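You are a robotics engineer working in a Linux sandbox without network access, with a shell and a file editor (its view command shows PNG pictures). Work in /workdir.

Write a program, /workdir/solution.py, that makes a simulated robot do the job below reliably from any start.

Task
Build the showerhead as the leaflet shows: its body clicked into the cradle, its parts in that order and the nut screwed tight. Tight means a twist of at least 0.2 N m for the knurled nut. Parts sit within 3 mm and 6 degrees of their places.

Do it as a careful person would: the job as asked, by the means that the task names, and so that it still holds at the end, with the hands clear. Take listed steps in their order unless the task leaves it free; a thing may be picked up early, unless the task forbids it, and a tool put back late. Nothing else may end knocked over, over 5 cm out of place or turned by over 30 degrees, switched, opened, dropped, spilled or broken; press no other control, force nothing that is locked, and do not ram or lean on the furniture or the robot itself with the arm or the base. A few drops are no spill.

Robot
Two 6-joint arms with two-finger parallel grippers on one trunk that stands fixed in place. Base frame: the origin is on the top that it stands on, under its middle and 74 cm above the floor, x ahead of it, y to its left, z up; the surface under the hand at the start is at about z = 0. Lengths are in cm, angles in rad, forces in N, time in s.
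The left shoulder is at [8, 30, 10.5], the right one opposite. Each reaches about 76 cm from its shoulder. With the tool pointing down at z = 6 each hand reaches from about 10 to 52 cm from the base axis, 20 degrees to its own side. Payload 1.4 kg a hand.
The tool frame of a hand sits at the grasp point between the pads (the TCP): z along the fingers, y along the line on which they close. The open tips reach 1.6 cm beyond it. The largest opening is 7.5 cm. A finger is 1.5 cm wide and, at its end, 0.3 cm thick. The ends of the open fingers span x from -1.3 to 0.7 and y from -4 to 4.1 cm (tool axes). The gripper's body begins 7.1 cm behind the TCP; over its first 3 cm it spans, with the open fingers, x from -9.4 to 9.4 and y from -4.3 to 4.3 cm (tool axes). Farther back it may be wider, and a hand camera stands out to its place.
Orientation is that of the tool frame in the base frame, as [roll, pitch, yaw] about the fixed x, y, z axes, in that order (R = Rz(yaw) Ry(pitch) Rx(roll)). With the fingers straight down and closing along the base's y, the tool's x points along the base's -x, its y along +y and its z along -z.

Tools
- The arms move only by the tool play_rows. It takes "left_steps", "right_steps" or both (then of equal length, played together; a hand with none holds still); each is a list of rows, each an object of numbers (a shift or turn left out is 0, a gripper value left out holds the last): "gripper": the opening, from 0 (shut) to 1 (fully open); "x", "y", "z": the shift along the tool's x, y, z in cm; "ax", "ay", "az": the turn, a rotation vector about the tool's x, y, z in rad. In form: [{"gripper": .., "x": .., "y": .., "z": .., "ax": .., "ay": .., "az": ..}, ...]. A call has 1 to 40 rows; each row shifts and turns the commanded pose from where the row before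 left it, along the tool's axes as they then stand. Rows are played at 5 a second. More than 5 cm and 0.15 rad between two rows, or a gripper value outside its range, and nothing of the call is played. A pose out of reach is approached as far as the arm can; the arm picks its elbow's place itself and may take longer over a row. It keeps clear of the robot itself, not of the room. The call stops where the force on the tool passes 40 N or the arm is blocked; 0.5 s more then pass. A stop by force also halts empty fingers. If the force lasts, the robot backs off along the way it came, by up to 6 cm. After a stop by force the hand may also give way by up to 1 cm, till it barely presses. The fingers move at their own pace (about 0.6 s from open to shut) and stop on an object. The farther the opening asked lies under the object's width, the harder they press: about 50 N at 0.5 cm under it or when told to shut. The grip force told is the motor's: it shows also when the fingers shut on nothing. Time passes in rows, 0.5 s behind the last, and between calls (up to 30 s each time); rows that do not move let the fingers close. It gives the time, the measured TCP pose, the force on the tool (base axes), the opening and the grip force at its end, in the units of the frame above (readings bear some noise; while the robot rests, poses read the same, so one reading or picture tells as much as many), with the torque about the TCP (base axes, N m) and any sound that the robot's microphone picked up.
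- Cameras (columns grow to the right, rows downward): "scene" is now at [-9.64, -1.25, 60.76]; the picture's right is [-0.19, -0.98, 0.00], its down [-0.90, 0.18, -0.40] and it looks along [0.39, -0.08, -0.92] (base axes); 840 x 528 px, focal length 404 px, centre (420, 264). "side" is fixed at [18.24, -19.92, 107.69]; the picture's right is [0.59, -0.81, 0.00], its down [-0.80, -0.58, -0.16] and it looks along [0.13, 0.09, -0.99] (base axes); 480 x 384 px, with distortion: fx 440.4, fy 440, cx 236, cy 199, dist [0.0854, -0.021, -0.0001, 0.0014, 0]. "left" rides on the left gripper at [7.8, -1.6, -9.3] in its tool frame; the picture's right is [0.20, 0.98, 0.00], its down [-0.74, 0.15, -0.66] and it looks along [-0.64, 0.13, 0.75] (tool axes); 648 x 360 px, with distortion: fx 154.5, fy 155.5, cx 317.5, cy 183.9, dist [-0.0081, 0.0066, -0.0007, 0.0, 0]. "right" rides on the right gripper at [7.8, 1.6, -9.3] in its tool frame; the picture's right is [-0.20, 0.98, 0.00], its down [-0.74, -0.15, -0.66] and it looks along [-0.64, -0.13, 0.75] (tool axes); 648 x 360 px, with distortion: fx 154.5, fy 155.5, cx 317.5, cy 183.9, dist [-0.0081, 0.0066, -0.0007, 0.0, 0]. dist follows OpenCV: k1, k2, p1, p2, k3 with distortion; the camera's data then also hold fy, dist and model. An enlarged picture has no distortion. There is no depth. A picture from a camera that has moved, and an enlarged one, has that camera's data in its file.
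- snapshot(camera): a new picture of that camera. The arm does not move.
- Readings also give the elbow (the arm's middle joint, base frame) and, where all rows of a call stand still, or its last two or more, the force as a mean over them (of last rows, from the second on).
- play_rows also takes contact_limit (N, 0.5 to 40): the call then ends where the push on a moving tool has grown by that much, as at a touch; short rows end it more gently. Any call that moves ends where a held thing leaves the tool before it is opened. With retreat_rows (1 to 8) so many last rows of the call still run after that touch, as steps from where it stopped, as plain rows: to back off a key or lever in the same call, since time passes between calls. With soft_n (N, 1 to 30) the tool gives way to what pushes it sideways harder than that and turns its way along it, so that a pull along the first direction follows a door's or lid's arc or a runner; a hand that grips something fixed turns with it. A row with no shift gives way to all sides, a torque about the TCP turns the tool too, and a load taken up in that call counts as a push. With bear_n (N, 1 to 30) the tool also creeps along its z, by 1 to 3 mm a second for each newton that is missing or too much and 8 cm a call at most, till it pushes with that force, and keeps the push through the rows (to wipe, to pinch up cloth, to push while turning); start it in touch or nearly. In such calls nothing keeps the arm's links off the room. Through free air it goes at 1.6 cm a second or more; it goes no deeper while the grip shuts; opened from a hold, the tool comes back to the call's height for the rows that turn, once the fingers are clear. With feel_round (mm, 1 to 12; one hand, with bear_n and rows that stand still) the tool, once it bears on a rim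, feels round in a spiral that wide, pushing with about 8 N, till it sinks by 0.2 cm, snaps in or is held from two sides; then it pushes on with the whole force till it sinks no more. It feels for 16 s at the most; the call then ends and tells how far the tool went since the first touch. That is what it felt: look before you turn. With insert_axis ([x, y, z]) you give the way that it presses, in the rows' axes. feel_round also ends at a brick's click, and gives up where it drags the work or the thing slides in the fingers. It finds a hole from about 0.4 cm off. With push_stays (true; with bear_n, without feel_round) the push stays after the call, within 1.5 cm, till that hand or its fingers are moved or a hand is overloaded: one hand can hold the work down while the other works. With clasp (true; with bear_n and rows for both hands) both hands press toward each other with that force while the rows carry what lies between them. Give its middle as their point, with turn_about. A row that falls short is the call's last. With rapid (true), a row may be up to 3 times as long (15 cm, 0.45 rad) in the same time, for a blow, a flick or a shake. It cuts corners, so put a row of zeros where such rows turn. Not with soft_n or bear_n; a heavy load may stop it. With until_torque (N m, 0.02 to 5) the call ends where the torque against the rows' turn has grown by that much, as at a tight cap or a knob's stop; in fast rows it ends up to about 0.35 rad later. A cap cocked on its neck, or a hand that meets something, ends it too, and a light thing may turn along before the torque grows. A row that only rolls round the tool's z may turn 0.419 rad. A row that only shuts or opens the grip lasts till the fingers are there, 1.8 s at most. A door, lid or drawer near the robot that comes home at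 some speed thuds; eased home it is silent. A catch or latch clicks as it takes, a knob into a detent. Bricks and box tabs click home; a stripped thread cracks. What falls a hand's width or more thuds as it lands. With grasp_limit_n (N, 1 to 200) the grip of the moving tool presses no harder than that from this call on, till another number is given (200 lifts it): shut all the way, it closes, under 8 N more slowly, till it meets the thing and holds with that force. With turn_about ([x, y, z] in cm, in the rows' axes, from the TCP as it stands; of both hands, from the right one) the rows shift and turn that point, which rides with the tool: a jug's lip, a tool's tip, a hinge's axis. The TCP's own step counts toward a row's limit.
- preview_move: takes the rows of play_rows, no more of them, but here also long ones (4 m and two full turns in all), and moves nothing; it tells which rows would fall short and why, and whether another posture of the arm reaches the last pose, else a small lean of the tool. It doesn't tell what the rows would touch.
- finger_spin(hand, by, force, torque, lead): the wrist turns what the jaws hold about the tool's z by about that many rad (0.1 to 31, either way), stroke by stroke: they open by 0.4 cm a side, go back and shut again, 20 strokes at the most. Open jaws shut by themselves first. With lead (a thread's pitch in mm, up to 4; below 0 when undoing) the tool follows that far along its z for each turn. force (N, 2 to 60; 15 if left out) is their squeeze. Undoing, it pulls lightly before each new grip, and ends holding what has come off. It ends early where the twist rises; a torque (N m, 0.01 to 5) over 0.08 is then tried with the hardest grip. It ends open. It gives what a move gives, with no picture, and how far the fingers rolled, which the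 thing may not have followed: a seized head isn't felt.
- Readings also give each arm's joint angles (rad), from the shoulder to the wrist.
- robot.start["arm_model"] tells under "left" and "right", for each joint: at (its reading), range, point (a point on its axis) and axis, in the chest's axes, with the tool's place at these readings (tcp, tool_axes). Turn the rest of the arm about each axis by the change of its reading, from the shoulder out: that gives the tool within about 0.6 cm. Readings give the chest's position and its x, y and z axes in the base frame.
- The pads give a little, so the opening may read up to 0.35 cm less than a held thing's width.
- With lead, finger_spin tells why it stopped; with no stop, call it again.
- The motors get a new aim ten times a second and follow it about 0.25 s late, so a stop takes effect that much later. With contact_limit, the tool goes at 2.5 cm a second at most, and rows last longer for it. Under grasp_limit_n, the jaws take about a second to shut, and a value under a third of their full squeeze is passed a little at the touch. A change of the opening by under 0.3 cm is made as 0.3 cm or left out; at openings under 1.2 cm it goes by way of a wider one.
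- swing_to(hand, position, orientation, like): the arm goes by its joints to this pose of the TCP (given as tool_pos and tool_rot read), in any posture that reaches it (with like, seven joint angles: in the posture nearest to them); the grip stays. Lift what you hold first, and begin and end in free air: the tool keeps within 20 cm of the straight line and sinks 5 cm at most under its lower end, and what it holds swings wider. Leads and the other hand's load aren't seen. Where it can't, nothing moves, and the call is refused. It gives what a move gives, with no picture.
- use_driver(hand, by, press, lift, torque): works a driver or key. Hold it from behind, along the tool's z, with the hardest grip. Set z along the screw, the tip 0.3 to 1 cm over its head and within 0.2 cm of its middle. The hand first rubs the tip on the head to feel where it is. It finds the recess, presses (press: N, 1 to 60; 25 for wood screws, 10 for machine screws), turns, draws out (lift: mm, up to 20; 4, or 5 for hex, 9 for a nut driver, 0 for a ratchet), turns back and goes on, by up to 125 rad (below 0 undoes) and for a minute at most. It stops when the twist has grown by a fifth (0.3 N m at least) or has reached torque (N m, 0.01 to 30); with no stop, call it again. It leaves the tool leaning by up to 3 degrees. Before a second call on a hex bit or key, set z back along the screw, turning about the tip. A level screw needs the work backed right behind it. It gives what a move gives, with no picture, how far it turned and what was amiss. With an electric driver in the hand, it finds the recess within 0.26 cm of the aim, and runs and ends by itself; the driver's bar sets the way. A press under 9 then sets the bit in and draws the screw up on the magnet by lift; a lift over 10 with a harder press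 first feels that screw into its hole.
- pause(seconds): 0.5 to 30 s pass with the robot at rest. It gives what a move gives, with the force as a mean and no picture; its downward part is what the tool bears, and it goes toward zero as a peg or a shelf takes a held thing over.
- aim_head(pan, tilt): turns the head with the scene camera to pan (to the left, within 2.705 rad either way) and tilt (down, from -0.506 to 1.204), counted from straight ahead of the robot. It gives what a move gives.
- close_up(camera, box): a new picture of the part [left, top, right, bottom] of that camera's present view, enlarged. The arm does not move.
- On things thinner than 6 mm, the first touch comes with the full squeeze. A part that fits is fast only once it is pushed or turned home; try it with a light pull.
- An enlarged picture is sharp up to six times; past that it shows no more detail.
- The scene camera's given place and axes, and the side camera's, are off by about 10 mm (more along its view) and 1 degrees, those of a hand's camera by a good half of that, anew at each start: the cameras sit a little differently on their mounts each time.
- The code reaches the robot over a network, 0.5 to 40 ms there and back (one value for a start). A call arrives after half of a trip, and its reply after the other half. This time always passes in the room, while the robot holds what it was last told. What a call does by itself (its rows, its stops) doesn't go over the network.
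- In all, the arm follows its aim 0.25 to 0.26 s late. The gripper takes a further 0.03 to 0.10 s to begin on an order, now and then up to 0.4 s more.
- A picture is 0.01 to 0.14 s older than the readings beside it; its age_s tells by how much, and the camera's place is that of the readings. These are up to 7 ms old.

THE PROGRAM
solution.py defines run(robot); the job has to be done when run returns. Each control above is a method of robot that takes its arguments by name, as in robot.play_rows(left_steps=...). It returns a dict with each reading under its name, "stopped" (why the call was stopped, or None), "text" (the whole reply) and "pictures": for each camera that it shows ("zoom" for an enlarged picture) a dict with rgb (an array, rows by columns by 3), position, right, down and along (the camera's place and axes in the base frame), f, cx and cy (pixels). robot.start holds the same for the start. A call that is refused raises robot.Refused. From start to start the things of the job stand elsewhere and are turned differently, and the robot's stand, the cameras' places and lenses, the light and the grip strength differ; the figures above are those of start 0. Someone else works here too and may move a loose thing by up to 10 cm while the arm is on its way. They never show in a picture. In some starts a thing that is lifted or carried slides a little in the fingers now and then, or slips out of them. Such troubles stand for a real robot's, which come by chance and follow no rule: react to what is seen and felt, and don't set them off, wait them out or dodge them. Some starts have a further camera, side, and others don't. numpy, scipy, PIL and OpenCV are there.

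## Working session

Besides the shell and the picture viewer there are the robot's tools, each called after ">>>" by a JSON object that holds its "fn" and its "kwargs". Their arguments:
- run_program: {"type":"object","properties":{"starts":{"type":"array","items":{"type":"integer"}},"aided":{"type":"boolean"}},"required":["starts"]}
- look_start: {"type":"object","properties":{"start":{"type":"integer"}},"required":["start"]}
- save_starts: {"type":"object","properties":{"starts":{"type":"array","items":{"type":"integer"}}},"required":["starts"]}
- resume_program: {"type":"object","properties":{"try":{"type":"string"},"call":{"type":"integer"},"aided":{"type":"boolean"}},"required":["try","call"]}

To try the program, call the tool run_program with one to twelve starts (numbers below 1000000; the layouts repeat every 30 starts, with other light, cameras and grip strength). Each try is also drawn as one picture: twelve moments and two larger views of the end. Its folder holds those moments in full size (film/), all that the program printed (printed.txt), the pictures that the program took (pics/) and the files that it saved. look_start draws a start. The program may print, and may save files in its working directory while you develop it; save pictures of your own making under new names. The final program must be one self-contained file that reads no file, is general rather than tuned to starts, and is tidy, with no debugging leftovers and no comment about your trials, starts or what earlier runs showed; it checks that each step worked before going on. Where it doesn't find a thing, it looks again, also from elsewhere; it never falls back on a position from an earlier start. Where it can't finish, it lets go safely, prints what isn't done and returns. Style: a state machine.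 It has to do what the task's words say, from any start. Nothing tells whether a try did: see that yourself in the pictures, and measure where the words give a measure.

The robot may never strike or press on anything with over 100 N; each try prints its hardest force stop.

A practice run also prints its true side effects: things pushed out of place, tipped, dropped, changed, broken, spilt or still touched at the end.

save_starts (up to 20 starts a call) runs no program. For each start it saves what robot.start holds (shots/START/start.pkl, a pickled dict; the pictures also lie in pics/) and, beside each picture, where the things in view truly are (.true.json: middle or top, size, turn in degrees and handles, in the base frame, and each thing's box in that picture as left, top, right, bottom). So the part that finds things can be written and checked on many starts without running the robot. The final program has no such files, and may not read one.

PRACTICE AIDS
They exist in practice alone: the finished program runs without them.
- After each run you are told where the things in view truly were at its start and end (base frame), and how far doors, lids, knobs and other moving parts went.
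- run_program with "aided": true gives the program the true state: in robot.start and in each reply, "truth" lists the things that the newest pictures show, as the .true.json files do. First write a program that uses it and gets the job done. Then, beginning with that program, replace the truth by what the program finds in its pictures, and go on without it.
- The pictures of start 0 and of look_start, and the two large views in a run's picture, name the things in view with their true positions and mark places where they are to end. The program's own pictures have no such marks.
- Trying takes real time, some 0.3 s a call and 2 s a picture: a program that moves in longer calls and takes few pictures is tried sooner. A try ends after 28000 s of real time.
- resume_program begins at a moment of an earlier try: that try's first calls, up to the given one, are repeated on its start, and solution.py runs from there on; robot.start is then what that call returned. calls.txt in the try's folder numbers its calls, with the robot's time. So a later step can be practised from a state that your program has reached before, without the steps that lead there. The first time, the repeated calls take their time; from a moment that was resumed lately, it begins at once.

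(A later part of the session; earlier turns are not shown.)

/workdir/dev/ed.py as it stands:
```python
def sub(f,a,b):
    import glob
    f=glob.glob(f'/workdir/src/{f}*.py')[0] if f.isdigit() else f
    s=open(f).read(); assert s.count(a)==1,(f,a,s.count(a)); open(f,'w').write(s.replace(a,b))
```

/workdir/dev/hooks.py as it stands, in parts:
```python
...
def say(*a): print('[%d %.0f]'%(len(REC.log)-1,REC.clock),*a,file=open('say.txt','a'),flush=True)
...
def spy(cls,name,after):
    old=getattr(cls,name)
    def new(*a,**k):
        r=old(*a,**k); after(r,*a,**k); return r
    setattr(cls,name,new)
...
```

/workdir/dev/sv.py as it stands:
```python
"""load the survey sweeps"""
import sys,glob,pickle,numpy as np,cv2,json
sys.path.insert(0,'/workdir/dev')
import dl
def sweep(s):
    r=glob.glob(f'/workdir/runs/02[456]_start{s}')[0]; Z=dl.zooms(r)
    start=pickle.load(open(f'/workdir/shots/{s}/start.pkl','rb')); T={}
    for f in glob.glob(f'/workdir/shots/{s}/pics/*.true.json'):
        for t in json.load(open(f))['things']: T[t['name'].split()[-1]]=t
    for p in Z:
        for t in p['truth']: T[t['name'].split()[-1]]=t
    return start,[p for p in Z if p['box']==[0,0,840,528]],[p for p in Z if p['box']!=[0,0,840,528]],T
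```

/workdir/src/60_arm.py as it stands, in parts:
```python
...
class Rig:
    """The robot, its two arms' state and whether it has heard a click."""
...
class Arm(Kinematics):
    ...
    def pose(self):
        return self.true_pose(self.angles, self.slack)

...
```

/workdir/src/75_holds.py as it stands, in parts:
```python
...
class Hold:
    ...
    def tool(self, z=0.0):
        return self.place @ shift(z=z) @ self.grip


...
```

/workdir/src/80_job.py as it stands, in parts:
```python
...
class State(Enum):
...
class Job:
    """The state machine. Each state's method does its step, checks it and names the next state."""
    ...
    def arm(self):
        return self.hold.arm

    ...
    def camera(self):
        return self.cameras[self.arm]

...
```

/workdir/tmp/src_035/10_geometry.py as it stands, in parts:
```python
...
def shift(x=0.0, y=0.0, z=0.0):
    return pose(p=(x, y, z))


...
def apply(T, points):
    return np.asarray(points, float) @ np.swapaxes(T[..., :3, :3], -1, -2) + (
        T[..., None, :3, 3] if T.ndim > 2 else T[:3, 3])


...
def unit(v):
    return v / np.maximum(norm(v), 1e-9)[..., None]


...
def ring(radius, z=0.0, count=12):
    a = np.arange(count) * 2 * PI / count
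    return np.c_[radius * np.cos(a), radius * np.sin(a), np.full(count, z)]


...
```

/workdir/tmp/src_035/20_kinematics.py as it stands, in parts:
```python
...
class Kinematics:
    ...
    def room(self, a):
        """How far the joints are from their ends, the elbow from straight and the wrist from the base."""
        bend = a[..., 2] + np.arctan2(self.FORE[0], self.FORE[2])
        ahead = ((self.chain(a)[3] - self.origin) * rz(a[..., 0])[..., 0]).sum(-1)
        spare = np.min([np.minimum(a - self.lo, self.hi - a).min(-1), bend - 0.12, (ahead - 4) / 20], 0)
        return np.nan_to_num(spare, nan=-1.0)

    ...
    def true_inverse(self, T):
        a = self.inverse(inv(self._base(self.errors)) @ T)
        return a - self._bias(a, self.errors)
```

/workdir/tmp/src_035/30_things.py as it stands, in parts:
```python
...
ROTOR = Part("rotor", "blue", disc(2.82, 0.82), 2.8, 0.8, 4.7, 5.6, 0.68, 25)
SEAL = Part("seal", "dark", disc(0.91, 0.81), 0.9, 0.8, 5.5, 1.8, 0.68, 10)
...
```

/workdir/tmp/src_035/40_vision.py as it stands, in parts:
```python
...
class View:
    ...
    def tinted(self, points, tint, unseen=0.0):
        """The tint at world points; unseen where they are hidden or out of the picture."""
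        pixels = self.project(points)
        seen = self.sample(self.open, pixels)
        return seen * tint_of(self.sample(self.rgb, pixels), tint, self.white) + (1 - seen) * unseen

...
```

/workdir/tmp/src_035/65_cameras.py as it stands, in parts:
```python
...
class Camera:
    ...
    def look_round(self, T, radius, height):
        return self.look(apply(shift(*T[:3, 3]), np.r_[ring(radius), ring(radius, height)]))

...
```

```bash
cd /workdir; cat dev/x2.py dev/hooks.py dev/x5.py dev/mk.py dev/sy.sh dev/sealstat.py
```

```text
JOB=None
def peek():
    """fresh truth from the head, wherever it looks"""
    if REC.truth: JOB.rig.call('close_up',camera=JOB.arm.hand,box=[0,0,648,360])
for _n in State:
    if _n is not State.DONE:
        def _w(n):
            old=getattr(Job,n)
            def new(self):
                say('==',n[3:].upper(),self.part.name)
                try: return old(self)
                except Setback as e: say('!! SETBACK',e); raise
                except Exception: say('!! ERROR',traceback.format_exc()); raise
            setattr(Job,n,new)
        _w('on_'+_n.name.lower())
_fit=View.fit
def _f(self,thing,guess,spread,reach,frame=None):
    r=_fit(self,thing,guess,spread,reach,frame); VIEWS[-1].setdefault('fits',[]).append((thing.name,guess,r.pose,r.share,spread,reach,frame)); return r
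View.fit=_f
def _grip(r,self):
    P=self.part_pose(); g=apply(inv(self.arm.pose),P[:3,3])
    say('  grip',np.array([f[3] for f in VIEWS[-1]['fits']]),'w',self.arm.opening,'in tool',g,'lean %.1f'%np.degrees(lean(P)),versus(self.part,P))
spy(Job,'regard_grip',_grip)
spy(Job,'true_up',lambda r,self:say('  trueup %.2f'%VIEWS[-1]['fits'][-1][3],apply(inv(self.cradle)@self.hold.place,[0,0,8])-[0,0,8]))
spy(Job,'take_up',lambda r,self,h,d:say('  hold',h.arm.hand,'cost %.1f'%h.cost,'tilt %.2f'%np.arctan2(-h.grip[2,0],-h.grip[2,2]),h.arm.true_inverse(h.tool(5))))
def _settle(r,self,T,tol=.06,tries=9):
    e=self.offset(T)[0]
    if norm(e[:3])>tol or norm(e[3:])>.02: say('  settle left',e[:3],'%.3f'%norm(e[3:]))
spy(Arm,'settle',_settle)
spy(Arm,'bear',lambda r,self,T,F:say('  bear',F,'h %.2f'%JOB.height(),'xy',apply(inv(JOB.hold.place),JOB.part_pose()[:3,3])[:2],'F',self.reply[self.hand+'_force'],[l for l in self.reply['text'].split('\n') if l.startswith('heard')] or ''))
def _line(r,self,T,step=.8,turn_step=.08,**k):
    if turn_step==.12 and (self.twist>.2 or abs(JOB.turned%3)<.2): say('  turn %.1f'%JOB.turned,'twist',self.twist,'lag %.0f'%((self.aim-self.angles)[5]*1e3),'w',self.opening,'h %.2f'%JOB.height())
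spy(Arm,'line',_line)
spy(Room,'route',lambda r,self,arm,*a,**k:len(r)>1 and say('  route',arm.hand,[tuple(arm.forward(x)[:3,3].round().astype(int).tolist()) for x in r]))
def _learn(r,self,view,fit,cradle):
    if len(self.sightings)==9: say('  calib',self.name,np.array([norm(s.misfit(self.pose_at(*s.state,self.arm.errors),cradle)) for s in self.sightings]).round(1),((self.arm.errors-self.arm.PRIOR)/self.arm.SPREAD).round(1))
spy(HandCamera,'learn',_learn)
_next=Job.next_part
def _np(self):
    peek(); say('  DONE',self.part.name,versus(self.part,self.cradle@shift(z=self.part.seat)))
    st={k:v for k,v in dict(places={k.name:v for k,v in self.room.places.items()},walls=[(w.normals,w.offsets) for w in self.room.walls],bench=self.room.bench,cells=self.survey.cells,seat=self.survey.head.seat,errors=[a.errors for a in self.rig.arms],mounts=[self.cameras[a].mount for a in self.rig.arms],gains=[self.cameras[a].gains for a in self.rig.arms]+[self.survey.head.gains]).items()}
    pickle.dump(st,open('state_%s.pkl'%self.part.name,'wb')); return _next(self)
Job.next_part=_np
spy(Survey,'reach',lambda r,self,arm,a:r or say('  !! no reach',arm.hand,a))
spy(Survey,'calibrate',lambda r,self,c:say('  calibrated',c.name,r,len(c.sightings)))
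spy(Survey,'peer',lambda r,self,c,p,n:say('  !! peered',c.name,p.name,p in self.room.places))
spy(Job,'spindle_shows_through',lambda r,self,v:say('  through',r))
_rs=Job.regard_small
def _rs2(self,view,pads):
    P=self.part_pose()
    try: _rs(self,view,pads)
    finally: say('  probe',(VIEWS[-1]['fits'][-1][2]-P)[:3,3]@pads[:3,:3],self.first_look)
Job.regard_small=_rs2
def go(robot):
    global JOB
    JOB=Job(robot); JOB.run()


# ------------------------------------------------------------- dev hooks
import pickle, time, traceback
np.set_printoptions(precision=2,suppress=True,linewidth=200)
class Rec:
    def __init__(s,robot): s.r=robot; s.log=[('start',{},{k:v for k,v in robot.start.items() if k!='pictures'})]; s.start=robot.start; s.Refused=robot.Refused; s.truth={}; s.npic=0; s.clock=0
    def __getattr__(s,n):
        def f(**k):
            r=getattr(s.r,n)(**k)
            e={a:b for a,b in r.items() if a!='pictures'}; s.clock=r.get('clock',s.clock)
            for t in r.get('truth') or []: s.truth[t['name'].split()[-1]]=t
            s.log.append((n,k,e)); return r
        return f
    def save(s): pickle.dump(s.log,open('log.pkl','wb')); pickle.dump(VIEWS,open('views.pkl','wb'))
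REC=None; VIEWS=[]
def lean(T): return np.arccos(np.clip(T[2,2],-1,1))
def say(*a): print('[%d %.0f]'%(len(REC.log)-1,REC.clock),*a,file=open('say.txt','a'),flush=True)
def true_pose_of(part):
    t=REC.truth.get(part.name)
    if t is None: return None
    c=np.array(t['centre'],float); yaw=np.radians(t.get('yaw',0))
    if part is BODY: c[:2]-=7.6*np.array([np.cos(yaw),np.sin(yaw)])
    return flat(c[0],c[1],yaw,t['foot_top_z'][0])
def versus(part,T):
    P=true_pose_of(part)
    if P is None: return '%s'%T[:3,3]
    return '%s err %s'%(T[:3,3],T[:3,3]-P[:3,3])+(' yaw %.1f'%np.degrees(wrap(heading(T)-heading(P))) if part is BODY else '')+(' tilt %s'%REC.truth[part.name].get('tilt') if REC.truth[part.name].get('tilt') else '')
def spy(cls,name,after):
    old=getattr(cls,name)
    def new(*a,**k):
        r=old(*a,**k); after(r,*a,**k); return r
    setattr(cls,name,new)
def _look(v,cam,*a,**k):
    VIEWS.append(dict(call=len(REC.log)-1,cam=cam.name,camera=v.camera,gains=cam.gains,open=np.packbits(v.open>.5),shape=v.open.shape,truth=REC.log[-1][2].get('truth'))); v.call=len(REC.log)-1
spy(Camera,'look',_look)
def _examine(r,self,camera,part,guess): say('  examine',camera.name,part.name,'%.2f'%r[0],versus(part,r[1]))
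spy(Survey,'examine',_examine)
spy(Survey,'aim_handle',lambda r,self,camera,T,span:say('  handle',camera.name,'%.2f'%r[0],versus(BODY,r[1])))
_mc=View.marks
def mesh_contrast(view,T):
    r=_mc(view,T); P=[norm(T[:2,3]-true_pose_of(p)[:2,3]) if true_pose_of(p) is not None else 99 for p in (STRAINER,FILTER)]
    say('  mesh %.4f'%r,'is',('strainer','filter')[int(np.argmin(P))] if min(P)<2 else '-','scale %.0f'%view.scale(T[:3,3])); return r
View.marks=mesh_contrast
spy(Camera,'sight_cradle',lambda r,cam,guess,doubt:say('  sight',cam.name,'%.2f'%r[1].share,(lambda d:(d[:3],np.degrees(d[3:])))(unnudge(inv(guess)@r[1].pose))))
spy(Survey,'stand_aside',lambda r,self,arm,p:say('  aside',arm.hand,arm.angles))
spy(Head,'calibrate',lambda r,self,c:say('head seat',self.seat[:3],np.degrees(self.seat[3:]),'cradle',r[:2,3],'%.1f'%np.degrees(heading(r))))
def run(robot):
    global REC
    REC=Rec(robot); t=time.time()
    try: go(REC)
    except Exception: say(traceback.format_exc()); print('CRASH')
    finally: REC.save(); say('wall %.0f cpu %.0f'%(time.time()-t,time.process_time()))
N=[0]; MODES=[(.3,10,10),(.25,10,4)]
_grip0=Arm.grip
def mode(): return MODES[N[0]%len(MODES)]
def grip(self,opening,force=200):
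    if JOB.part is SEAL and force==SEAL.squeeze: opening,force=SEAL.width-mode()[0],mode()[1]
    _grip0(self,opening,force)
Arm.grip=grip
_lu=Job.line_up
def line_up(self,above,height):
    if self.part is SEAL: self.rig.call('play_rows',**{self.arm.hand+'_steps':[{},{}]},grasp_limit_n=mode()[2]); say('  MODE',mode())
    return _lu(self,above,height)
Job.line_up=line_up
_th=Job.on_thread
def on_thread(self):
    if self.part is not SEAL: return State.FINISH
    say('== THREAD seal')
    part,hold,arm=self.part,self.hold,self.arm
    if N[0]>=6: return State.FINISH
    try:
        if not self.line_up(SPINDLE_TIP+1.8,SPINDLE_TIP+.45): return State.SET_DOWN
        arm.line(hold.tool(SPINDLE_TIP-1.1),.25)
        view=self.regard_grip()
        if self.height()>SPINDLE_TIP-.4 or not self.spindle_shows_through(view): raise Setback('it did not go onto the spindle')
    except Setback as e: say('!! SETBACK',e); raise
    finally: N[0]+=1
    arm.line(hold.tool(SPINDLE_TIP+1.5),.4)
    if not self.fingers_full(): return State.FINISH
    return State.SET_DOWN
Job.on_thread=on_thread
_call=Rig.call
def call(self,name,**k):
    r=_call(self,name,**k)
    if 'as far as the arm can' in r['text']: say('  SHORT',[l for l in r['text'].split('\n') if 'as far as' in l],JOB.arm.angles)
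    return r
Rig.call=call
def go(robot):
    global JOB
    JOB=Job(robot); tr={t['name'].split()[-1]:t for t in robot.start['truth']}
    JOB.todo=[BODY,SEAL]
    if abs(robot.start['chest position'][2])>0 and 'leaflet' in tr and abs(tr['leaflet']['yaw']+46)<3: JOB.todo=[BODY,FILTER]; JOB.ROUNDS=4
    else: JOB.ROUNDS=9
    _search=Survey.search
    first=[1]
    def search(self,parts): 
        if first: first.pop(); parts=list(STEPS)
        _search(self,parts)
    Survey.search=search
    JOB.run()
"""mk.py [experiment.py]: src + hooks + experiment -> solution.py; without arguments the clean program"""
import sys,glob
src=''.join(open(f).read() for f in sorted(glob.glob('/workdir/src/*.py'))).rstrip()+'\n'
if len(sys.argv)>1: src+=open('/workdir/dev/hooks.py').read()+''.join(open(f).read() for f in sys.argv[1:])
compile(src,'solution.py','exec'); open('/workdir/solution.py','w').write(src); print(len(src.split('\n')),'lines')
#!/bin/bash
# sy.sh run start [grep -v pattern]
f=$(ls -d /workdir/runs/$(printf %03d $1)_start$2)/say.txt
grep -v -E "${3:-^\$}" $f | cut -c1-${W:-170}
import glob,re,sys,pickle,numpy as np
for r in sys.argv[1:]:
  for f in sorted(glob.glob(f'/workdir/runs/{int(r):03d}_start*/say.txt')):
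    L=open(f).read().split('\n'); log=None; i=0
    for i,l in enumerate(L):
        if '== THREAD seal' in l:
            seg=[]
            for m in L[i+1:]:
                if '==' in m: break
                seg.append(m)
            g=[m for m in seg if ' grip [' in m]
            if len(g)<4: continue
            log=log or pickle.load(open(f[:-7]+'log.pkl','rb'))
            def at(m):
                c=int(m.split()[0][1:]); t={x['name'].split()[-1]:x for x in log[c][2]['truth']}
                b=t['body']; y=np.radians(b['yaw']); ax=np.array(b['centre'][:2])-7.6*np.array([np.cos(y),np.sin(y)])
                return np.array(t['seal']['centre'][:2])-ax,t['seal']['tilt'],t['seal']['centre'][2]
            hand=[m.split()[3] for m in L[:i] if '  hold ' in m][-1]
            c=int(g[-1].split()[0][1:]); e=[x for x in log[:c] if x[0]=='play_rows'][-1][2]
            e0=[x for x in log[:int(g[-2].split()[0][1:])] if x[0]=='play_rows'][-1][2]
            w=[float(re.search(r' w ([\d.]+)',m)[1]) for m in g]
            print(f[14:25],hand[0],'w',w[-2],w[-1],'F',e0[hand+'_grip_force'],e[hand+'_grip_force'],'pre',at(g[-2])[0].round(1),at(g[-2])[1],'post',*at(g[-1])[1:],'FAIL' if any('SETBACK' in m for m in seg) else '')
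```

```bash
cd /workdir; cat > tmp/e.py <<'EOF'
import sys; sys.path.insert(0,'dev')
from ed import sub
sub('80','''        around = arm.true_inverse(pose(p=ring(0.4, count=4)) @ hold.tool())
''','''        spare = 0.4 / self.visits[self.part, State.CHOOSE]
        around = arm.true_inverse(pose(p=ring(spare, count=4)) @ hold.tool())
        around = around[arm.room(around) > 0.03]
''')
sub('80','''    def fitting(self):''','''    def rings_the_spindle(self):
        """How much of the seal's face shows round the spindle, but for the side that the spindle hides."""
        place = self.hold.place @ shift(z=SEAL.seat)
        view = self.camera.look_round(place, 3.0, SEAL.height)
        face = apply(place, ring(0.7, SEAL.height, 24))
        near = unit((view.camera - place)[:2, 3]) @ (face - place[:3, 3])[:, :2].T > -0.2
        return view.tinted(face[near], "dark", 1).mean()

    def fitting(self):''')
EOF
python tmp/e.py
cat >> dev/x2.py <<'EOF'
_np2=Job.next_part
def _np3(self):
    if self.part is SEAL: say('  RINGS %.2f'%self.rings_the_spindle())
    if self.part is ROTOR: say('  RINGS none %.2f'%self.rings_the_spindle())
    return _np2(self)
Job.next_part=_np3
_call0=Rig.call
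def _call1(self,name,**k):
    r=_call0(self,name,**k)
    if 'as far as the arm can' in r['text']: say('  !! SHORT',[l for l in r['text'].split('\n') if 'as far as' in l])
    return r
Rig.call=_call1
spy(Job,'within_reach',lambda r,self:r or say('  !! barred'))
spy(Arm,'permitted',lambda r,self,c:r or say('  !! not permitted',self.hand,len(c)))
EOF
python dev/mk.py dev/x2.py
```

```text
2263 lines
```

>>> {"fn": "run_program", "kwargs": {"starts": [58,69,61,76,33,74,90,85,89,73,86,106], "aided": true}}

```text
start 58: the program ran to its end; ended at 1170 s after 995 calls; force stops 0; side effects: none; picture: runs/039_start58/film.png
truly, at the start (base frame, cm): mesh strainer middle [10.5, -4.1, 0.4], turned 58.0 degrees; pleated filter middle [43.2, -11.1, 0.5], turned 43.0 degrees; bead cartridge middle [32.4, 18.0, 0.5], turned -33.0 degrees; spray rotor middle [20.3, -10.2, 0.4], turned -49.0 degrees; spindle seal middle [3.6, 14.3, 0.4], turned 59.0 degrees; spray plate middle [44.0, 28.0, 0.8], turned -29.0 degrees; showerhead body middle [44.7, -37.3, 3.5], turned -100.0 degrees; knurled nut middle [21.3, -27.9, 0.7], turned 169.0 degrees; showerhead leaflet middle [66.6, 3.5, 13.3], turned -86.0 degrees
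truly, at the end (base frame, cm): mesh strainer middle [31.1, -2.0, 2.3], turned 91.0 degrees; pleated filter middle [31.0, -2.0, 3.2], turned 65.0 degrees; bead cartridge middle [31.0, -2.0, 4.2], turned -55.0 degrees; spray rotor middle [31.0, -2.0, 5.1], turned -40.0 degrees; spindle seal middle [30.9, -2.0, 5.9], turned -42.0 degrees; spray plate middle [31.0, -2.0, 6.5], turned -74.0 degrees; showerhead body middle [31.0, -9.6, 4.7], turned -90.0 degrees; knurled nut middle [31.0, -2.0, 8.0], turned -68.0 degrees
the showerhead is built

start 69: the program ran to its end; ended at 1125 s after 976 calls; force stops 0; side effects: none; picture: runs/039_start69/film.png
truly, at the start (base frame, cm): mesh strainer middle [7.8, 9.3, 0.4], turned 108.0 degrees; pleated filter middle [18.6, 6.3, 0.5], turned 90.0 degrees; bead cartridge middle [13.3, -9.9, 0.5], turned 118.0 degrees; spray rotor middle [42.8, 7.5, 0.4], turned -168.0 degrees; spindle seal middle [40.3, -19.9, 0.4], turned 144.0 degrees; spray plate middle [45.0, -4.3, 0.8], turned 96.0 degrees; showerhead body middle [41.9, -45.2, 3.5], turned -109.0 degrees; knurled nut middle [22.5, -20.7, 0.7], turned 173.0 degrees; showerhead leaflet middle [66.2, -18.2, 13.3], turned -94.0 degrees
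truly, at the end (base frame, cm): mesh strainer middle [31.0, -7.0, 2.3], turned 143.0 degrees; pleated filter middle [31.0, -7.0, 3.2], turned 67.0 degrees; bead cartridge middle [31.1, -7.0, 4.2], turned 118.0 degrees; spray rotor middle [31.0, -7.0, 5.1], turned 171.0 degrees; spindle seal middle [31.0, -7.0, 5.9], turned 166.0 degrees; spray plate middle [31.0, -7.1, 6.5], turned 107.0 degrees; showerhead body middle [31.0, -14.6, 4.7], turned -90.0 degrees; knurled nut middle [31.0, -7.0, 8.0], turned -125.0 degrees
the showerhead is built

start 61: the program ran to its end; ended at 1129 s after 980 calls; force stops 0; side effects: none; picture: runs/039_start61/film.png
truly, at the start (base frame, cm): mesh strainer middle [6.5, 16.2, 0.4], turned -173.0 degrees; pleated filter middle [54.2, 22.1, 0.5], turned -55.0 degrees; bead cartridge middle [15.3, -0.2, 0.5], turned -121.0 degrees; spray rotor middle [48.8, 32.8, 0.4], turned 5.0 degrees; spindle seal middle [22.6, 4.3, 0.4], turned 35.0 degrees; spray plate middle [46.2, 10.9, 0.8], turned -170.0 degrees; showerhead body middle [39.4, -31.3, 3.5], turned -145.0 degrees; knurled nut middle [41.8, -4.7, 0.7], turned 174.0 degrees; showerhead leaflet middle [65.5, -6.9, 13.3], turned -88.0 degrees
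truly, at the end (base frame, cm): mesh strainer middle [31.0, 7.9, 2.3], turned 131.0 degrees; pleated filter middle [31.0, 8.0, 3.2], turned -89.0 degrees; bead cartridge middle [31.0, 8.0, 4.2], turned -87.0 degrees; spray rotor middle [31.0, 8.1, 5.1], turned -28.0 degrees; spindle seal middle [31.0, 8.0, 5.9], turned 113.0 degrees; spray plate middle [31.0, 8.0, 6.5], turned -170.0 degrees; showerhead body middle [31.0, 0.4, 4.7], turned -90.0 degrees; knurled nut middle [31.0, 8.0, 8.0], turned -154.0 degrees
the showerhead is built

start 76: the program ran to its end; ended at 1135 s after 988 calls; force stops 0; side effects: none; picture: runs/039_start76/film.png
truly, at the start (base frame, cm): mesh strainer middle [33.2, 8.1, 0.4], turned 131.0 degrees; pleated filter middle [1.9, -17.4, 0.5], turned 16.0 degrees; bead cartridge middle [31.6, -28.8, 0.5], turned 132.0 degrees; spray rotor middle [17.3, -19.2, 0.4], turned -67.0 degrees; spindle seal middle [22.3, 15.4, 0.4], turned 29.0 degrees; spray plate middle [46.9, -3.7, 0.8], turned -6.0 degrees; showerhead body middle [57.0, -37.4, 3.5], turned 44.0 degrees; knurled nut middle [29.2, 1.3, 0.7], turned -174.0 degrees; showerhead leaflet middle [56.3, 13.0, 13.3], turned -46.0 degrees
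truly, at the end (base frame, cm): mesh strainer middle [37.4, -14.8, 2.3], turned 97.0 degrees; pleated filter middle [37.4, -14.9, 3.2], turned 141.0 degrees; bead cartridge middle [37.5, -14.8, 4.2], turned 154.0 degrees; spray rotor middle [37.5, -14.8, 5.1], turned -33.0 degrees; spindle seal middle [37.4, -14.9, 5.9], turned -17.0 degrees; spray plate middle [37.4, -14.8, 6.5], turned -18.0 degrees; showerhead body middle [42.8, -20.3, 4.7], turned -45.0 degrees; knurled nut middle [37.5, -14.8, 8.0], turned -177.0 degrees; showerhead leaflet middle [56.3, 13.0, 13.3], turned -46.0 degrees
the showerhead is built

start 33: the program ran to its end; ended at 1159 s after 973 calls; force stops 0; side effects: none; picture: runs/039_start33/film.png
truly, at the start (base frame, cm): mesh strainer middle [20.0, 25.2, 0.4], turned 119.0 degrees; pleated filter middle [43.3, -13.3, 0.5], turned 13.0 degrees; bead cartridge middle [12.7, 2.9, 0.5], turned -149.0 degrees; spray rotor middle [38.7, 6.7, 0.4], turned -124.0 degrees; spindle seal middle [30.5, 6.3, 0.4], turned -78.0 degrees; spray plate middle [41.0, -23.6, 0.8], turned -175.0 degrees; showerhead body middle [22.8, -41.4, 3.5], turned 125.0 degrees; knurled nut middle [13.6, -22.3, 0.7], turned 50.0 degrees; showerhead leaflet middle [62.2, -21.8, 13.3], turned -89.0 degrees
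truly, at the end (base frame, cm): mesh strainer middle [26.0, -7.0, 2.3], turned 42.0 degrees; pleated filter middle [26.0, -7.0, 3.2], turned 35.0 degrees; bead cartridge middle [26.0, -7.0, 4.2], turned -173.0 degrees; spray rotor middle [26.1, -7.0, 5.1], turned -147.0 degrees; spindle seal middle [26.0, -7.1, 5.9], turned -89.0 degrees; spray plate middle [26.0, -7.1, 6.5], turned -142.0 degrees; showerhead body middle [25.9, -14.6, 4.7], turned -90.0 degrees; knurled nut middle [26.0, -7.0, 8.0], turned 38.0 degrees
the showerhead is built

start 74: the program ran to its end; ended at 1118 s after 990 calls; force stops 0; side effects: none; picture: runs/039_start74/film.png
truly, at the start (base frame, cm): mesh strainer middle [9.4, 7.4, 0.4], turned 166.0 degrees; pleated filter middle [9.2, -7.2, 0.5], turned -59.0 degrees; bead cartridge middle [19.8, 16.5, 0.5], turned -141.0 degrees; spray rotor middle [18.3, -28.3, 0.4], turned -38.0 degrees; spindle seal middle [50.6, -22.2, 0.4], turned -148.0 degrees; spray plate middle [50.7, -36.3, 0.8], turned 177.0 degrees; showerhead body middle [26.2, -44.3, 3.5], turned 170.0 degrees; knurled nut middle [42.7, -9.2, 0.7], turned 73.0 degrees; showerhead leaflet middle [65.0, -8.4, 13.3], turned -91.0 degrees
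truly, at the end (base frame, cm): mesh strainer middle [31.0, -12.0, 2.3], turned -149.0 degrees; pleated filter middle [30.9, -12.0, 3.2], turned -24.0 degrees; bead cartridge middle [30.9, -12.0, 4.2], turned -175.0 degrees; spray rotor middle [31.0, -12.0, 5.1], turned -12.0 degrees; spindle seal middle [31.0, -12.0, 5.9], turned -102.0 degrees; spray plate middle [31.0, -12.1, 6.5], turned -137.0 degrees; showerhead body middle [31.0, -19.6, 4.7], turned -90.0 degrees; knurled nut middle [31.0, -12.0, 8.0], turned 78.0 degrees
the showerhead is built

start 90: the program ran to its end; ended at 1176 s after 960 calls; force stops 0; side effects: none; picture: runs/039_start90/film.png
truly, at the start (base frame, cm): mesh strainer middle [6.7, 13.9, 0.4], turned -21.0 degrees; pleated filter middle [14.6, -16.9, 0.5], turned 162.0 degrees; bead cartridge middle [45.4, -5.6, 0.5], turned 143.0 degrees; spray rotor middle [-8.8, -6.6, 0.4], turned -126.0 degrees; spindle seal middle [13.3, 5.4, 0.4], turned 75.0 degrees; spray plate middle [40.0, 7.5, 0.8], turned 65.0 degrees; showerhead body middle [49.1, -35.4, 3.5], turned -100.0 degrees; knurled nut middle [32.3, 13.0, 0.7], turned -42.0 degrees; showerhead leaflet middle [56.0, 17.1, 13.3], turned -44.0 degrees
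truly, at the end (base frame, cm): mesh strainer middle [23.3, -0.6, 2.3], turned -32.0 degrees; pleated filter middle [23.3, -0.7, 3.2], turned -153.0 degrees; bead cartridge middle [23.3, -0.7, 4.2], turned 166.0 degrees; spray rotor middle [23.3, -0.7, 5.1], turned 77.0 degrees; spindle seal middle [23.3, -0.8, 5.9], turned 9.0 degrees; spray plate middle [23.3, -0.8, 6.5], turned 43.0 degrees; showerhead body middle [28.8, -6.1, 4.7], turned -45.0 degrees; knurled nut middle [23.3, -0.7, 8.0], turned -57.0 degrees; showerhead leaflet middle [56.0, 17.1, 13.3], turned -44.0 degrees
the showerhead is built

start 85: the program ran to its end; ended at 1189 s after 1019 calls; force stops 0; side effects: none; picture: runs/039_start85/film.png
truly, at the start (base frame, cm): mesh strainer middle [45.3, 22.5, 0.4], turned 105.0 degrees; pleated filter middle [17.6, 25.1, 0.5], turned 171.0 degrees; bead cartridge middle [25.6, 15.6, 0.5], turned 150.0 degrees; spray rotor middle [13.6, -1.8, 0.4], turned -123.0 degrees; spindle seal middle [40.3, -14.7, 0.4], turned 28.0 degrees; spray plate middle [40.4, 0.4, 0.8], turned -16.0 degrees; showerhead body middle [37.2, -38.7, 3.5], turned -66.0 degrees; knurled nut middle [27.8, 7.6, 0.7], turned -41.0 degrees; showerhead leaflet middle [60.8, -10.3, 13.3], turned -81.0 degrees
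truly, at the end (base frame, cm): mesh strainer middle [26.0, -1.9, 2.3], turned 60.0 degrees; pleated filter middle [26.0, -1.9, 3.2], turned -9.0 degrees; bead cartridge middle [26.1, -2.0, 4.2], turned 127.0 degrees; spray rotor middle [26.0, -1.9, 5.1], turned -145.0 degrees; spindle seal middle [26.0, -2.0, 5.9], turned 63.0 degrees; spray plate middle [26.0, -2.0, 6.5], turned -5.0 degrees; showerhead body middle [26.0, -9.6, 4.7], turned -90.0 degrees; knurled nut middle [26.0, -2.0, 8.0], turned -12.0 degrees
filter, pick: the right arm fell short
the showerhead is built

start 89: the program ran to its end; ended at 1181 s after 1013 calls; force stops 0; side effects: none; picture: runs/039_start89/film.png
truly, at the start (base frame, cm): mesh strainer middle [32.1, 21.5, 0.4], turned 109.0 degrees; pleated filter middle [12.9, -0.4, 0.5], turned -180.0 degrees; bead cartridge middle [13.4, -12.3, 0.5], turned 111.0 degrees; spray rotor middle [19.6, 16.5, 0.4], turned 145.0 degrees; spindle seal middle [44.1, 11.4, 0.4], turned -131.0 degrees; spray plate middle [41.7, -2.2, 0.8], turned -31.0 degrees; showerhead body middle [33.3, -47.1, 3.5], turned -28.0 degrees; knurled nut middle [18.9, -29.7, 0.7], turned -77.0 degrees; showerhead leaflet middle [60.6, -2.9, 13.3], turned -90.0 degrees
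truly, at the end (base frame, cm): mesh strainer middle [26.0, -7.0, 2.3], turned 64.0 degrees; pleated filter middle [26.0, -7.0, 3.2], turned 102.0 degrees; bead cartridge middle [26.0, -7.0, 4.2], turned 32.0 degrees; spray rotor middle [26.1, -7.0, 5.1], turned 123.0 degrees; spindle seal middle [26.0, -7.0, 5.9], turned -163.0 degrees; spray plate middle [25.9, -7.0, 6.5], turned -20.0 degrees; showerhead body middle [26.0, -14.6, 4.7], turned -90.0 degrees; knurled nut middle [26.0, -7.0, 8.0], turned -31.0 degrees
the showerhead is built

start 73: the program ran to its end; ended at 1293 s after 1091 calls; force stops 0; side effects: none; picture: runs/039_start73/film.png
truly, at the start (base frame, cm): mesh strainer middle [18.4, -10.4, 0.4], turned 3.0 degrees; pleated filter middle [34.6, -30.0, 0.5], turned 70.0 degrees; bead cartridge middle [17.0, 13.3, 0.5], turned 168.0 degrees; spray rotor middle [51.2, -22.8, 0.4], turned 162.0 degrees; spindle seal middle [25.4, -11.1, 0.4], turned 158.0 degrees; spray plate middle [36.0, 1.8, 0.8], turned 168.0 degrees; showerhead body middle [78.7, -23.8, 3.5], turned -88.0 degrees; knurled nut middle [53.9, 2.7, 0.7], turned 42.0 degrees; showerhead leaflet middle [58.4, 28.0, 13.3], turned 1.0 degrees
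truly, at the end (base frame, cm): mesh strainer middle [42.0, -9.0, 2.3], turned -7.0 degrees; pleated filter middle [41.9, -9.0, 3.2], turned 96.0 degrees; bead cartridge middle [42.0, -9.0, 4.2], turned 125.0 degrees; spray rotor middle [42.0, -9.0, 5.1], turned -179.0 degrees; spindle seal middle [41.9, -9.0, 5.9], turned 148.0 degrees; spray plate middle [42.0, -8.9, 6.5], turned 168.0 degrees; showerhead body middle [49.6, -9.0, 4.7], turned 0.0 degrees; knurled nut middle [42.0, -9.0, 8.0], turned 43.0 degrees; showerhead leaflet middle [58.4, 28.0, 13.3], turned 1.0 degrees
the showerhead is built

start 86: the program ran to its end; ended at 1347 s after 1183 calls; force stops 0; side effects: none; picture: runs/039_start86/film.png
truly, at the start (base frame, cm): mesh strainer middle [22.6, -25.0, 0.4], turned -113.0 degrees; pleated filter middle [53.6, -26.4, 0.5], turned -72.0 degrees; bead cartridge middle [13.0, -2.4, 0.5], turned 3.0 degrees; spray rotor middle [23.2, -5.0, 0.4], turned -40.0 degrees; spindle seal middle [40.4, 11.6, 0.4], turned 96.0 degrees; spray plate middle [52.4, 6.0, 0.8], turned -141.0 degrees; showerhead body middle [75.2, -3.9, 3.5], turned 119.0 degrees; knurled nut middle [39.5, -23.2, 0.7], turned 135.0 degrees; showerhead leaflet middle [55.9, 24.6, 13.3], turned -1.0 degrees
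truly, at the end (base frame, cm): mesh strainer middle [41.9, -9.0, 2.3], turned -57.0 degrees; pleated filter middle [41.9, -9.0, 3.2], turned -39.0 degrees; bead cartridge middle [41.9, -9.0, 4.2], turned -9.0 degrees; spray rotor middle [42.0, -9.0, 5.1], turned -62.0 degrees; spindle seal middle [42.0, -9.1, 6.0], turned 78.0 degrees; spray plate middle [42.0, -9.0, 6.5], turned -162.0 degrees; showerhead body middle [49.6, -9.0, 4.7], turned 0.0 degrees; knurled nut middle [42.0, -9.0, 8.0], turned -174.0 degrees; showerhead leaflet middle [55.9, 24.6, 13.3], turned -1.0 degrees
plate, thread: a pose is out of the left arm's reach
the showerhead is built

start 106: the program ran to its end; ended at 1125 s after 986 calls; force stops 0; side effects: none; picture: runs/039_start106/film.png
truly, at the start (base frame, cm): mesh strainer middle [33.2, 8.1, 0.4], turned 131.0 degrees; pleated filter middle [1.9, -17.4, 0.5], turned 16.0 degrees; bead cartridge middle [31.6, -28.8, 0.5], turned 132.0 degrees; spray rotor middle [17.3, -19.2, 0.4], turned -67.0 degrees; spindle seal middle [22.3, 15.4, 0.4], turned 29.0 degrees; spray plate middle [46.9, -3.7, 0.8], turned -6.0 degrees; showerhead body middle [57.0, -37.4, 3.5], turned 44.0 degrees; knurled nut middle [29.2, 1.3, 0.7], turned -174.0 degrees; showerhead leaflet middle [56.3, 13.0, 13.3], turned -46.0 degrees
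truly, at the end (base frame, cm): mesh strainer middle [37.5, -14.8, 2.3], turned 97.0 degrees; pleated filter middle [37.4, -14.9, 3.2], turned 140.0 degrees; bead cartridge middle [37.5, -14.8, 4.2], turned 154.0 degrees; spindle seal middle [37.4, -14.9, 5.9], turned -17.0 degrees; spray plate middle [37.5, -14.8, 6.5], turned -17.0 degrees; showerhead body middle [42.8, -20.3, 4.7], turned -45.0 degrees; knurled nut middle [37.5, -14.8, 8.0], turned -176.0 degrees; showerhead leaflet middle [56.3, 13.0, 13.3], turned -46.0 degrees
the showerhead is built
```

```bash
cd /workdir; grep -h -E "RINGS" runs/039_*/say.txt | awk '{print $3,$4,$5}' | tr '\n' ';'; echo; grep -E '!!' runs/039_*/say.txt | cut -c1-220; python dev/sealstat.py 39
```

```text
RINGS none 0.07;RINGS 0.64 ;RINGS none 0.00;RINGS 1.00 ;RINGS none 0.21;RINGS 1.00 ;RINGS none 0.07;RINGS 1.00 ;RINGS none 0.05;RINGS 0.71 ;RINGS none 0.00;RINGS 1.00 ;RINGS none 0.07;RINGS 1.00 ;RINGS none 0.01;RINGS 0.92 ;RINGS none 0.14;RINGS 0.78 ;RINGS none 0.00;RINGS 1.00 ;RINGS none 0.06;RINGS 1.00 ;RINGS none 0.01;RINGS 0.79 ;
runs/039_start106/say.txt:[364 389]   !! not permitted right 2
runs/039_start106/say.txt:[365 389]   !! not permitted right 2
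runs/039_start106/say.txt:[365 389]   !! barred
runs/039_start106/say.txt:[370 391]   !! not permitted right 6
runs/039_start106/say.txt:[370 391]   !! barred
runs/039_start106/say.txt:[375 393]   !! not permitted right 6
runs/039_start106/say.txt:[375 393]   !! barred
runs/039_start33/say.txt:[728 782]   !! not permitted right 6
runs/039_start33/say.txt:[728 782]   !! barred
runs/039_start76/say.txt:[360 378]   !! not permitted right 2
runs/039_start76/say.txt:[361 378]   !! not permitted right 2
runs/039_start76/say.txt:[361 378]   !! barred
runs/039_start76/say.txt:[366 380]   !! not permitted right 6
runs/039_start76/say.txt:[366 380]   !! barred
runs/039_start85/say.txt:[358 384]   !! SHORT ['right hand out of reach, approached as far as the arm can: row 1 (row 1: the arm would meet the other arm; short by 0.4 cm and 0.0 rad)']
runs/039_start85/say.txt:[359 385] !! SETBACK the right arm fell short
runs/039_start86/say.txt:[813 831] !! SETBACK a pose is out of the left arm's reach
039_start10 r w 1.53 1.69 F 2.3 10.6 pre [0.1 0. ] 1 post 0 7.7 
039_start33 r w 1.48 1.68 F 2.1 12.5 pre [0.2 0. ] 1 post 0 7.6 
039_start58 r w 1.37 1.71 F 5.2 13.7 pre [ 0.  -0.1] 1 post 0 7.4 
039_start61 l w 1.4 1.72 F 3.6 15.1 pre [0.  0.1] 1 post 1 7.6 
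039_start69 r w 1.54 1.7 F 2.7 12.6 pre [0.1 0. ] 1 post 0 7.6 
039_start73 r w 1.5 1.7 F 2.6 14.1 pre [-0.1 -0.1] 1 post 0 7.4 
039_start74 r w 1.4 1.69 F 3.9 10.7 pre [ 0.1 -0.2] 0 post 6 7.8 
039_start76 r w 1.36 1.68 F 4.5 9.9 pre [-0.1  0. ] 1 post 0 7.6 
039_start85 r w 1.36 1.7 F 4.8 12.8 pre [0. 0.] 0 post 0 7.7 
039_start86 r w 1.44 1.68 F 2.8 14.0 pre [ 0.  -0.1] 1 post 4 7.4 
039_start89 l w 1.55 1.7 F 1.7 11.2 pre [0.1 0.1] 1 post 0 7.4 
039_start90 r w 1.45 1.68 F 3.3 13.7 pre [-0.2 -0.1] 1 post 0 7.7 
```

```bash
cd /workdir; awk -F'[][ ]' '$2>=335 && $2<=420' runs/039_start85/say.txt | cut -c1-170; echo; awk -F'[][ ]' '$2>=775 && $2<=900' runs/039_start86/say.txt | cut -c1-170
```

```text
[335 355]   mesh 0.0043 is filter scale 42
[335 355]   examine scene filter 0.97 [17.71 25.13 -0.28] err [ 0.11  0.03 -0.28]
[335 355] == CHOOSE filter
[338 361]   aside left [ 0.6   0.31 -0.16 -0.44  0.02  0.  ]
[338 361]   hold right cost 6.0 tilt 0.75 [ 1.28  0.83 -0.58 -0.91  0.56  0.72]
[341 363]   route right [(49, -39, 20), (16, 28, 7)]
[343 363] == PICK filter
[344 363]   route right [(49, -39, 20), (16, 28, 7)]
[348 373]   mesh 0.0118 is filter scale 41
[348 373]   examine right filter 0.80 [17.76 25.23  0.06] err [0.16 0.13 0.06]
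[356 382]   mesh 0.0211 is filter scale 51
[356 382]   examine right filter 0.81 [17.65 25.2   0.2 ] err [0.05 0.1  0.2 ]
[358 384]   !! SHORT ['right hand out of reach, approached as far as the arm can: row 1 (row 1: the arm would meet the other arm; short by 0.4 cm and 0.0 rad)']
[359 385] !! SETBACK the right arm fell short
[359 385] == RECOVER filter
[365 391]   route right [(52, -12, 15), (26, -62, 23)]
[368 401]   aside right [-1.   0.3 -0.5 -0.2  0.   0. ]
[368 401] == LOCATE filter
[372 402]   mesh 0.0041 is filter scale 43
[372 402]   examine scene filter 1.00 [17.71 25.12 -0.27] err [ 0.11  0.02 -0.27]
[372 402] == CHOOSE filter
[375 404]   aside right [-1.   0.3 -0.5 -0.2 -0.   0. ]
[375 404]   hold left cost 6.0 tilt -0.15 [-0.17 -0.2   0.72 -0.34 -0.06  0.39]
[380 406] == PICK filter
[384 410]   mesh 0.0110 is filter scale 30
[384 410]   examine left filter 1.00 [17.54 25.06  0.03] err [-0.06 -0.04  0.03]
[389 415]   mesh 0.0110 is filter scale 31
[389 415]   examine left filter 0.99 [17.57 25.05  0.04] err [-0.03 -0.05  0.04]
[396 422]   grip [0.98 0.98 0.98 0.98] w 5.6 in tool [ 0.03 -0.03  1.8 ] lean 0.1 [17.58 25.06  0.07] err [-0.02 -0.04  0.07]
[398 424]   grip [1. 1. 1. 1.] w 5.6 in tool [ 0.04 -0.03  1.8 ] lean 0.3 [17.48 25.05  3.97] err [-0.02 -0.05  0.07]
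[398 424] == THREAD filter
[399 424]   route left [(28, 19, 7), (27, 1, 13), (26, -1, 12)]
[404 434]   grip [0.83 0.83 0.83 0.83] w 5.6 in tool [ 0.04 -0.04  1.8 ] lean 0.2 [25.96 -1.97  9.96] err [-0.04 -0.17 -0.04]
[405 434]   trueup 0.93 [ 0.06 -0.03 -0.01]
[411 440]   grip [0.84 0.84 0.84 0.84] w 5.6 in tool [ 0.05 -0.04  1.78] lean 0.6 [25.99 -2.16  8.61] err [-0.11 -0.16  0.11] tilt 1
[412 440]   trueup 0.93 [ 0.1  -0.06  0.05]
[417 445]   grip [0.83 0.83 0.81 0.84] w 5.6 in tool [ 0.05 -0.04  1.78] lean 0.6 [25.98 -2.16  8.65] err [-0.12 -0.16  0.05] tilt 1
[418 445]   trueup 0.94 [ 0.08 -0.05  0.06]

[777 797]   examine left plate 0.94 [53.19  6.02  0.07] err [0.79 0.02 0.07]
[786 806]   grip [0.96 0.96 0.46 0.96] w 3.72 in tool [0.68 0.05 2.31] lean 0.4 [53.16  6.07  0.08] err [ 0.76 -0.03  0.08]
[788 809]   grip [0.92 0.93 0.4  0.75] w 3.72 in tool [0.68 0.05 2.31] lean 0.8 [53.1   6.09  3.5 ] err [ 0.7  -0.11  0.3 ] tilt 1
[788 809] == THREAD plate
[789 809]   route left [(44, -5, 15), (42, -10, 13)]
[793 813]   grip [0.9  0.88 0.42 0.7 ] w 3.72 in tool [0.67 0.05 2.33] lean 1.0 [42.5  -9.2   9.08] err [0.8  0.   0.18] tilt 1
[794 813]   trueup 0.94 [0.1  0.14 0.05]
[801 820]   grip [0.89 0.89 0.4  0.7 ] w 3.72 in tool [0.63 0.07 2.34] lean 2.1 [42.65 -8.92  8.63] err [ 0.65 -0.12  0.23] tilt 2
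[802 820]   trueup 0.78 [-0.07  0.03 -0.06]
[811 831]   settle left [ 0.11 -0.23  0.57] 0.021
[812 831]   grip [0.93 0.92 0.47 0.67] w 3.72 in tool [0.56 0.08 2.36] lean 4.1 [42.66 -9.32  9.14] err [ 0.66 -0.22  0.54] tilt 4
[813 831]   trueup 0.86 [-0.07  0.03 -0.  ]
[813 831] !! SETBACK a pose is out of the left arm's reach
[813 831] == RECOVER plate
[815 834] == THREAD plate
[815 834] == SET_DOWN plate
[816 834]   route left [(27, 0, 18), (39, 4, 7)]
[824 850] == CHOOSE plate
[825 850]   route left [(40, 21, 32), (39, 30, 33)]
[828 856]   aside left [-0.01 -0.   -0.5  -0.21  0.01  0.01]
[828 856]   hold right cost 1.9 tilt 0.30 [ 0.81  0.75 -0.6  -0.46  0.01 -0.06]
[831 858]   route right [(46, 6, 13), (39, 5, 7)]
[833 858] == PICK plate
[834 858]   route right [(46, 6, 13), (39, 5, 7)]
[838 866]   examine right plate 0.92 [39.3   5.2   0.04] err [0.6  0.   0.04]
[840 868]   examine right plate 0.90 [39.34  5.17  0.09] err [ 0.64 -0.03  0.09]
[847 875]   grip [0.95 0.95 0.95 0.95] w 3.6 in tool [0.58 0.02 2.43] lean 0.1 [39.32  5.17  0.08] err [ 0.62 -0.03  0.08]
[849 878]   grip [0.87 0.94 0.92 0.95] w 3.6 in tool [0.67 0.04 2.51] lean 0.3 [39.15  5.11  3.56] err [0.45 0.01 0.26] tilt 1
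[849 878] == THREAD plate
[850 878]   route right [(35, 0, 14), (37, -5, 16), (42, -9, 13)]
[855 883]   grip [0.87 0.8  0.91 0.81] w 3.6 in tool [0.65 0.01 2.57] lean 0.3 [42.53 -9.14  9.86] err [ 0.53 -0.14  0.16]
[856 883]   trueup 0.93 [-0.06  0.05 -0.  ]
[863 891]   grip [0.91 0.8  0.9  0.86] w 3.6 in tool [0.62 0.02 2.62] lean 0.2 [42.54 -9.06  8.59] err [ 0.64 -0.06  0.09]
[864 891]   trueup 0.92 [-0.05  0.03  0.03]
[869 895]   grip [0.93 0.88 0.93 0.89] w 3.6 in tool [0.61 0.01 2.64] lean 0.5 [42.53 -9.05  8.65] err [ 0.63 -0.05  0.05] tilt 1
[870 895]   trueup 0.92 [-0.03  0.02  0.02]
[872 898]   grip [0.86 0.84 0.85 0.89] w 3.6 in tool [0.61 0.01 2.65] lean 0.4 [42.57 -9.03  7.22] err [ 0.67 -0.13 -0.08] tilt 1
[877 905] == PRESS plate
[877 905]   hold right cost 2.3 tilt 0.30 [ 0.52  0.47 -0.11 -0.66  0.03  0.03]
[883 909]   trueup 0.89 [-0.03 -0.02 -0.02]
[892 919]   settle left [-0.08 -0.04 -0.11] 0.011
[894 924]   bear 4 h 7.76 xy [-0.26 -0.  ] F [-5.4, -2.6, 4.0] 
[895 926]   bear 8 h 7.68 xy [-0.28 -0.  ] F [-1.1, -1.1, 8.9] 
[896 928]   bear 12 h 7.49 xy [-0.32  0.02] F [-1.9, -1.4, 12.6] 
[897 930]   bear 16 h 7.16 xy [-0.3   0.02] F [-0.4, 0.2, 17.5] 
[900 934]   DONE plate [42.53 -9.11  5.7 ] err [ 0.53 -0.11  0.  ]
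[900 934] == LOCATE nut
```

```bash
cd /workdir; cat dev/cpics.py dev/lib.py | head -80; for s in 106 69 76 90; do grep RINGS runs/039_start$s/say.txt; done
```

```text
"""cpics.py cols width run:start:call,call ... : pictures of a clean run by call number"""
import sys,glob,os,cv2,numpy as np
def table(r,s):
    run=f'/workdir/runs/{int(r):03d}_start{s}'
    calls=[int(l.split()[0]) for l in open(run+'/calls.txt') if l.split()[-1]=='close_up']
    files=sorted(glob.glob(run+'/pics/*_zoom.png'),key=lambda f:int(os.path.basename(f).split('_')[0]))
    return dict(zip(calls[::-1],files[::-1]))
if __name__=='__main__':
    cols,w=int(sys.argv[1]),int(sys.argv[2]); ims=[]
    for a in sys.argv[3:]:
        r,s,cs=a.split(':'); T=table(r,s)
        for c in cs.split(','):
            im=cv2.imread(T[int(c)]); k=min(w/im.shape[1],w*.8/im.shape[0]); im=cv2.resize(im,None,fx=k,fy=k,interpolation=cv2.INTER_AREA)
            cv2.putText(im,f'{s}:{c}',(3,14),0,.5,(0,0,255),1); ims.append(im)
    H=max(i.shape[0] for i in ims); S=np.zeros((H*((len(ims)+cols-1)//cols),w*cols,3),np.uint8)
    for k,i in enumerate(ims): S[k//cols*H:k//cols*H+i.shape[0],k%cols*w:k%cols*w+i.shape[1]]=i
    cv2.imwrite('/workdir/tmp/a.png',S)
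import glob,sys
sys.path.insert(0,'/workdir/dev')
from sv import *
for f in sorted(glob.glob('/workdir/src/*.py')): exec(compile(open(f).read(),f,'exec'))
np.set_printoptions(precision=2,suppress=True,linewidth=200)
def overlay(v,items,scale=1):
    im=np.clip(v.rgb*(.5+.5*v.open[...,None]),0,255).astype(np.uint8)[:,:,::-1].copy()
    if scale!=1: im=cv2.resize(im,None,fx=scale,fy=scale)
    for th,T in items:
        for P,*_ in th.outline(apply(inv(T),v.camera[:3,3])):
            for a in v.project(apply(T,P)):
                if abs(a).max()<5000: cv2.circle(im,tuple(int(round(x)) for x in ((a+.5)*scale-.5)*8),9,(255,0,255),-1,cv2.LINE_AA,3)
    return im
def sheet(ims,out,cols,w):
    H=max(int(i.shape[0]*w/i.shape[1]) for i in ims); S=np.zeros((H*((len(ims)+cols-1)//cols),w*cols,3),np.uint8)
    for k,i in enumerate(ims):
        i=cv2.resize(i,(w,int(i.shape[0]*w/i.shape[1])),interpolation=cv2.INTER_AREA); S[k//cols*H:k//cols*H+i.shape[0],k%cols*w:k%cols*w+w]=i
    cv2.imwrite(out,S)
import json,os
def rundir(r,s=None): return glob.glob(f'/workdir/runs/{int(r):03d}_start{"*" if s is None else s}')[0]
_V={}
def views_of(run):
    if run not in _V:
        _V[run]={v['call']:v for v in pickle.load(open(run+'/views.pkl','rb'))}
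        calls=[i for i,e in enumerate(pickle.load(open(run+'/log.pkl','rb'))) if e[0]=='close_up']
        files=sorted(glob.glob(run+'/pics/*_zoom.png'),key=lambda f:int(os.path.basename(f).split('_')[0]))
        for c,f in zip(calls[::-1],files[::-1]):
            if c in _V[run]: _V[run][c]['file']=f[:-4]
    return _V[run]
def load_view(run,call):
    m=views_of(run)[call]; f=m['file']; p=json.load(open(f+'.json')); p['rgb']=cv2.imread(f+'.png')[:,:,::-1].copy()
    v=View(p,m['camera'],m['gains']); v.open=np.unpackbits(m['open'])[:np.prod(m['shape'])].reshape(m['shape']).astype(np.float32)
    v.truth={t['name'].split()[-1]:t for t in m['truth'] or []}; v.name=m['cam']; v.call=call; return v
def true_pose(t):
    c=np.array(t['centre'],float); yaw=np.radians(t.get('yaw',0))
    if 'body' in t['name']: c[:2]-=7.6*np.array([np.cos(yaw),np.sin(yaw)])
    return flat(c[0],c[1],yaw,t['foot_top_z'][0])
def label(im,t): cv2.putText(im,str(t),(5,int(im.shape[1]/16)),0,im.shape[1]/500,(0,0,255),2); return im
def dots(im,v,P,c=(0,0,255)):
    for a in v.project(P).reshape(-1,2):
        if abs(a).max()<5000: cv2.circle(im,tuple(int(round(x*8)) for x in a),12,c,-1,cv2.LINE_AA,3)
    return im
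[584 613]   RINGS none 0.07
[659 687]   RINGS 0.64
[564 594]   RINGS none 0.05
[647 678]   RINGS 0.71
[577 605]   RINGS none 0.01
[653 680]   RINGS 0.92
[578 660]   RINGS none 0.01
[646 728]   RINGS 0.79
```

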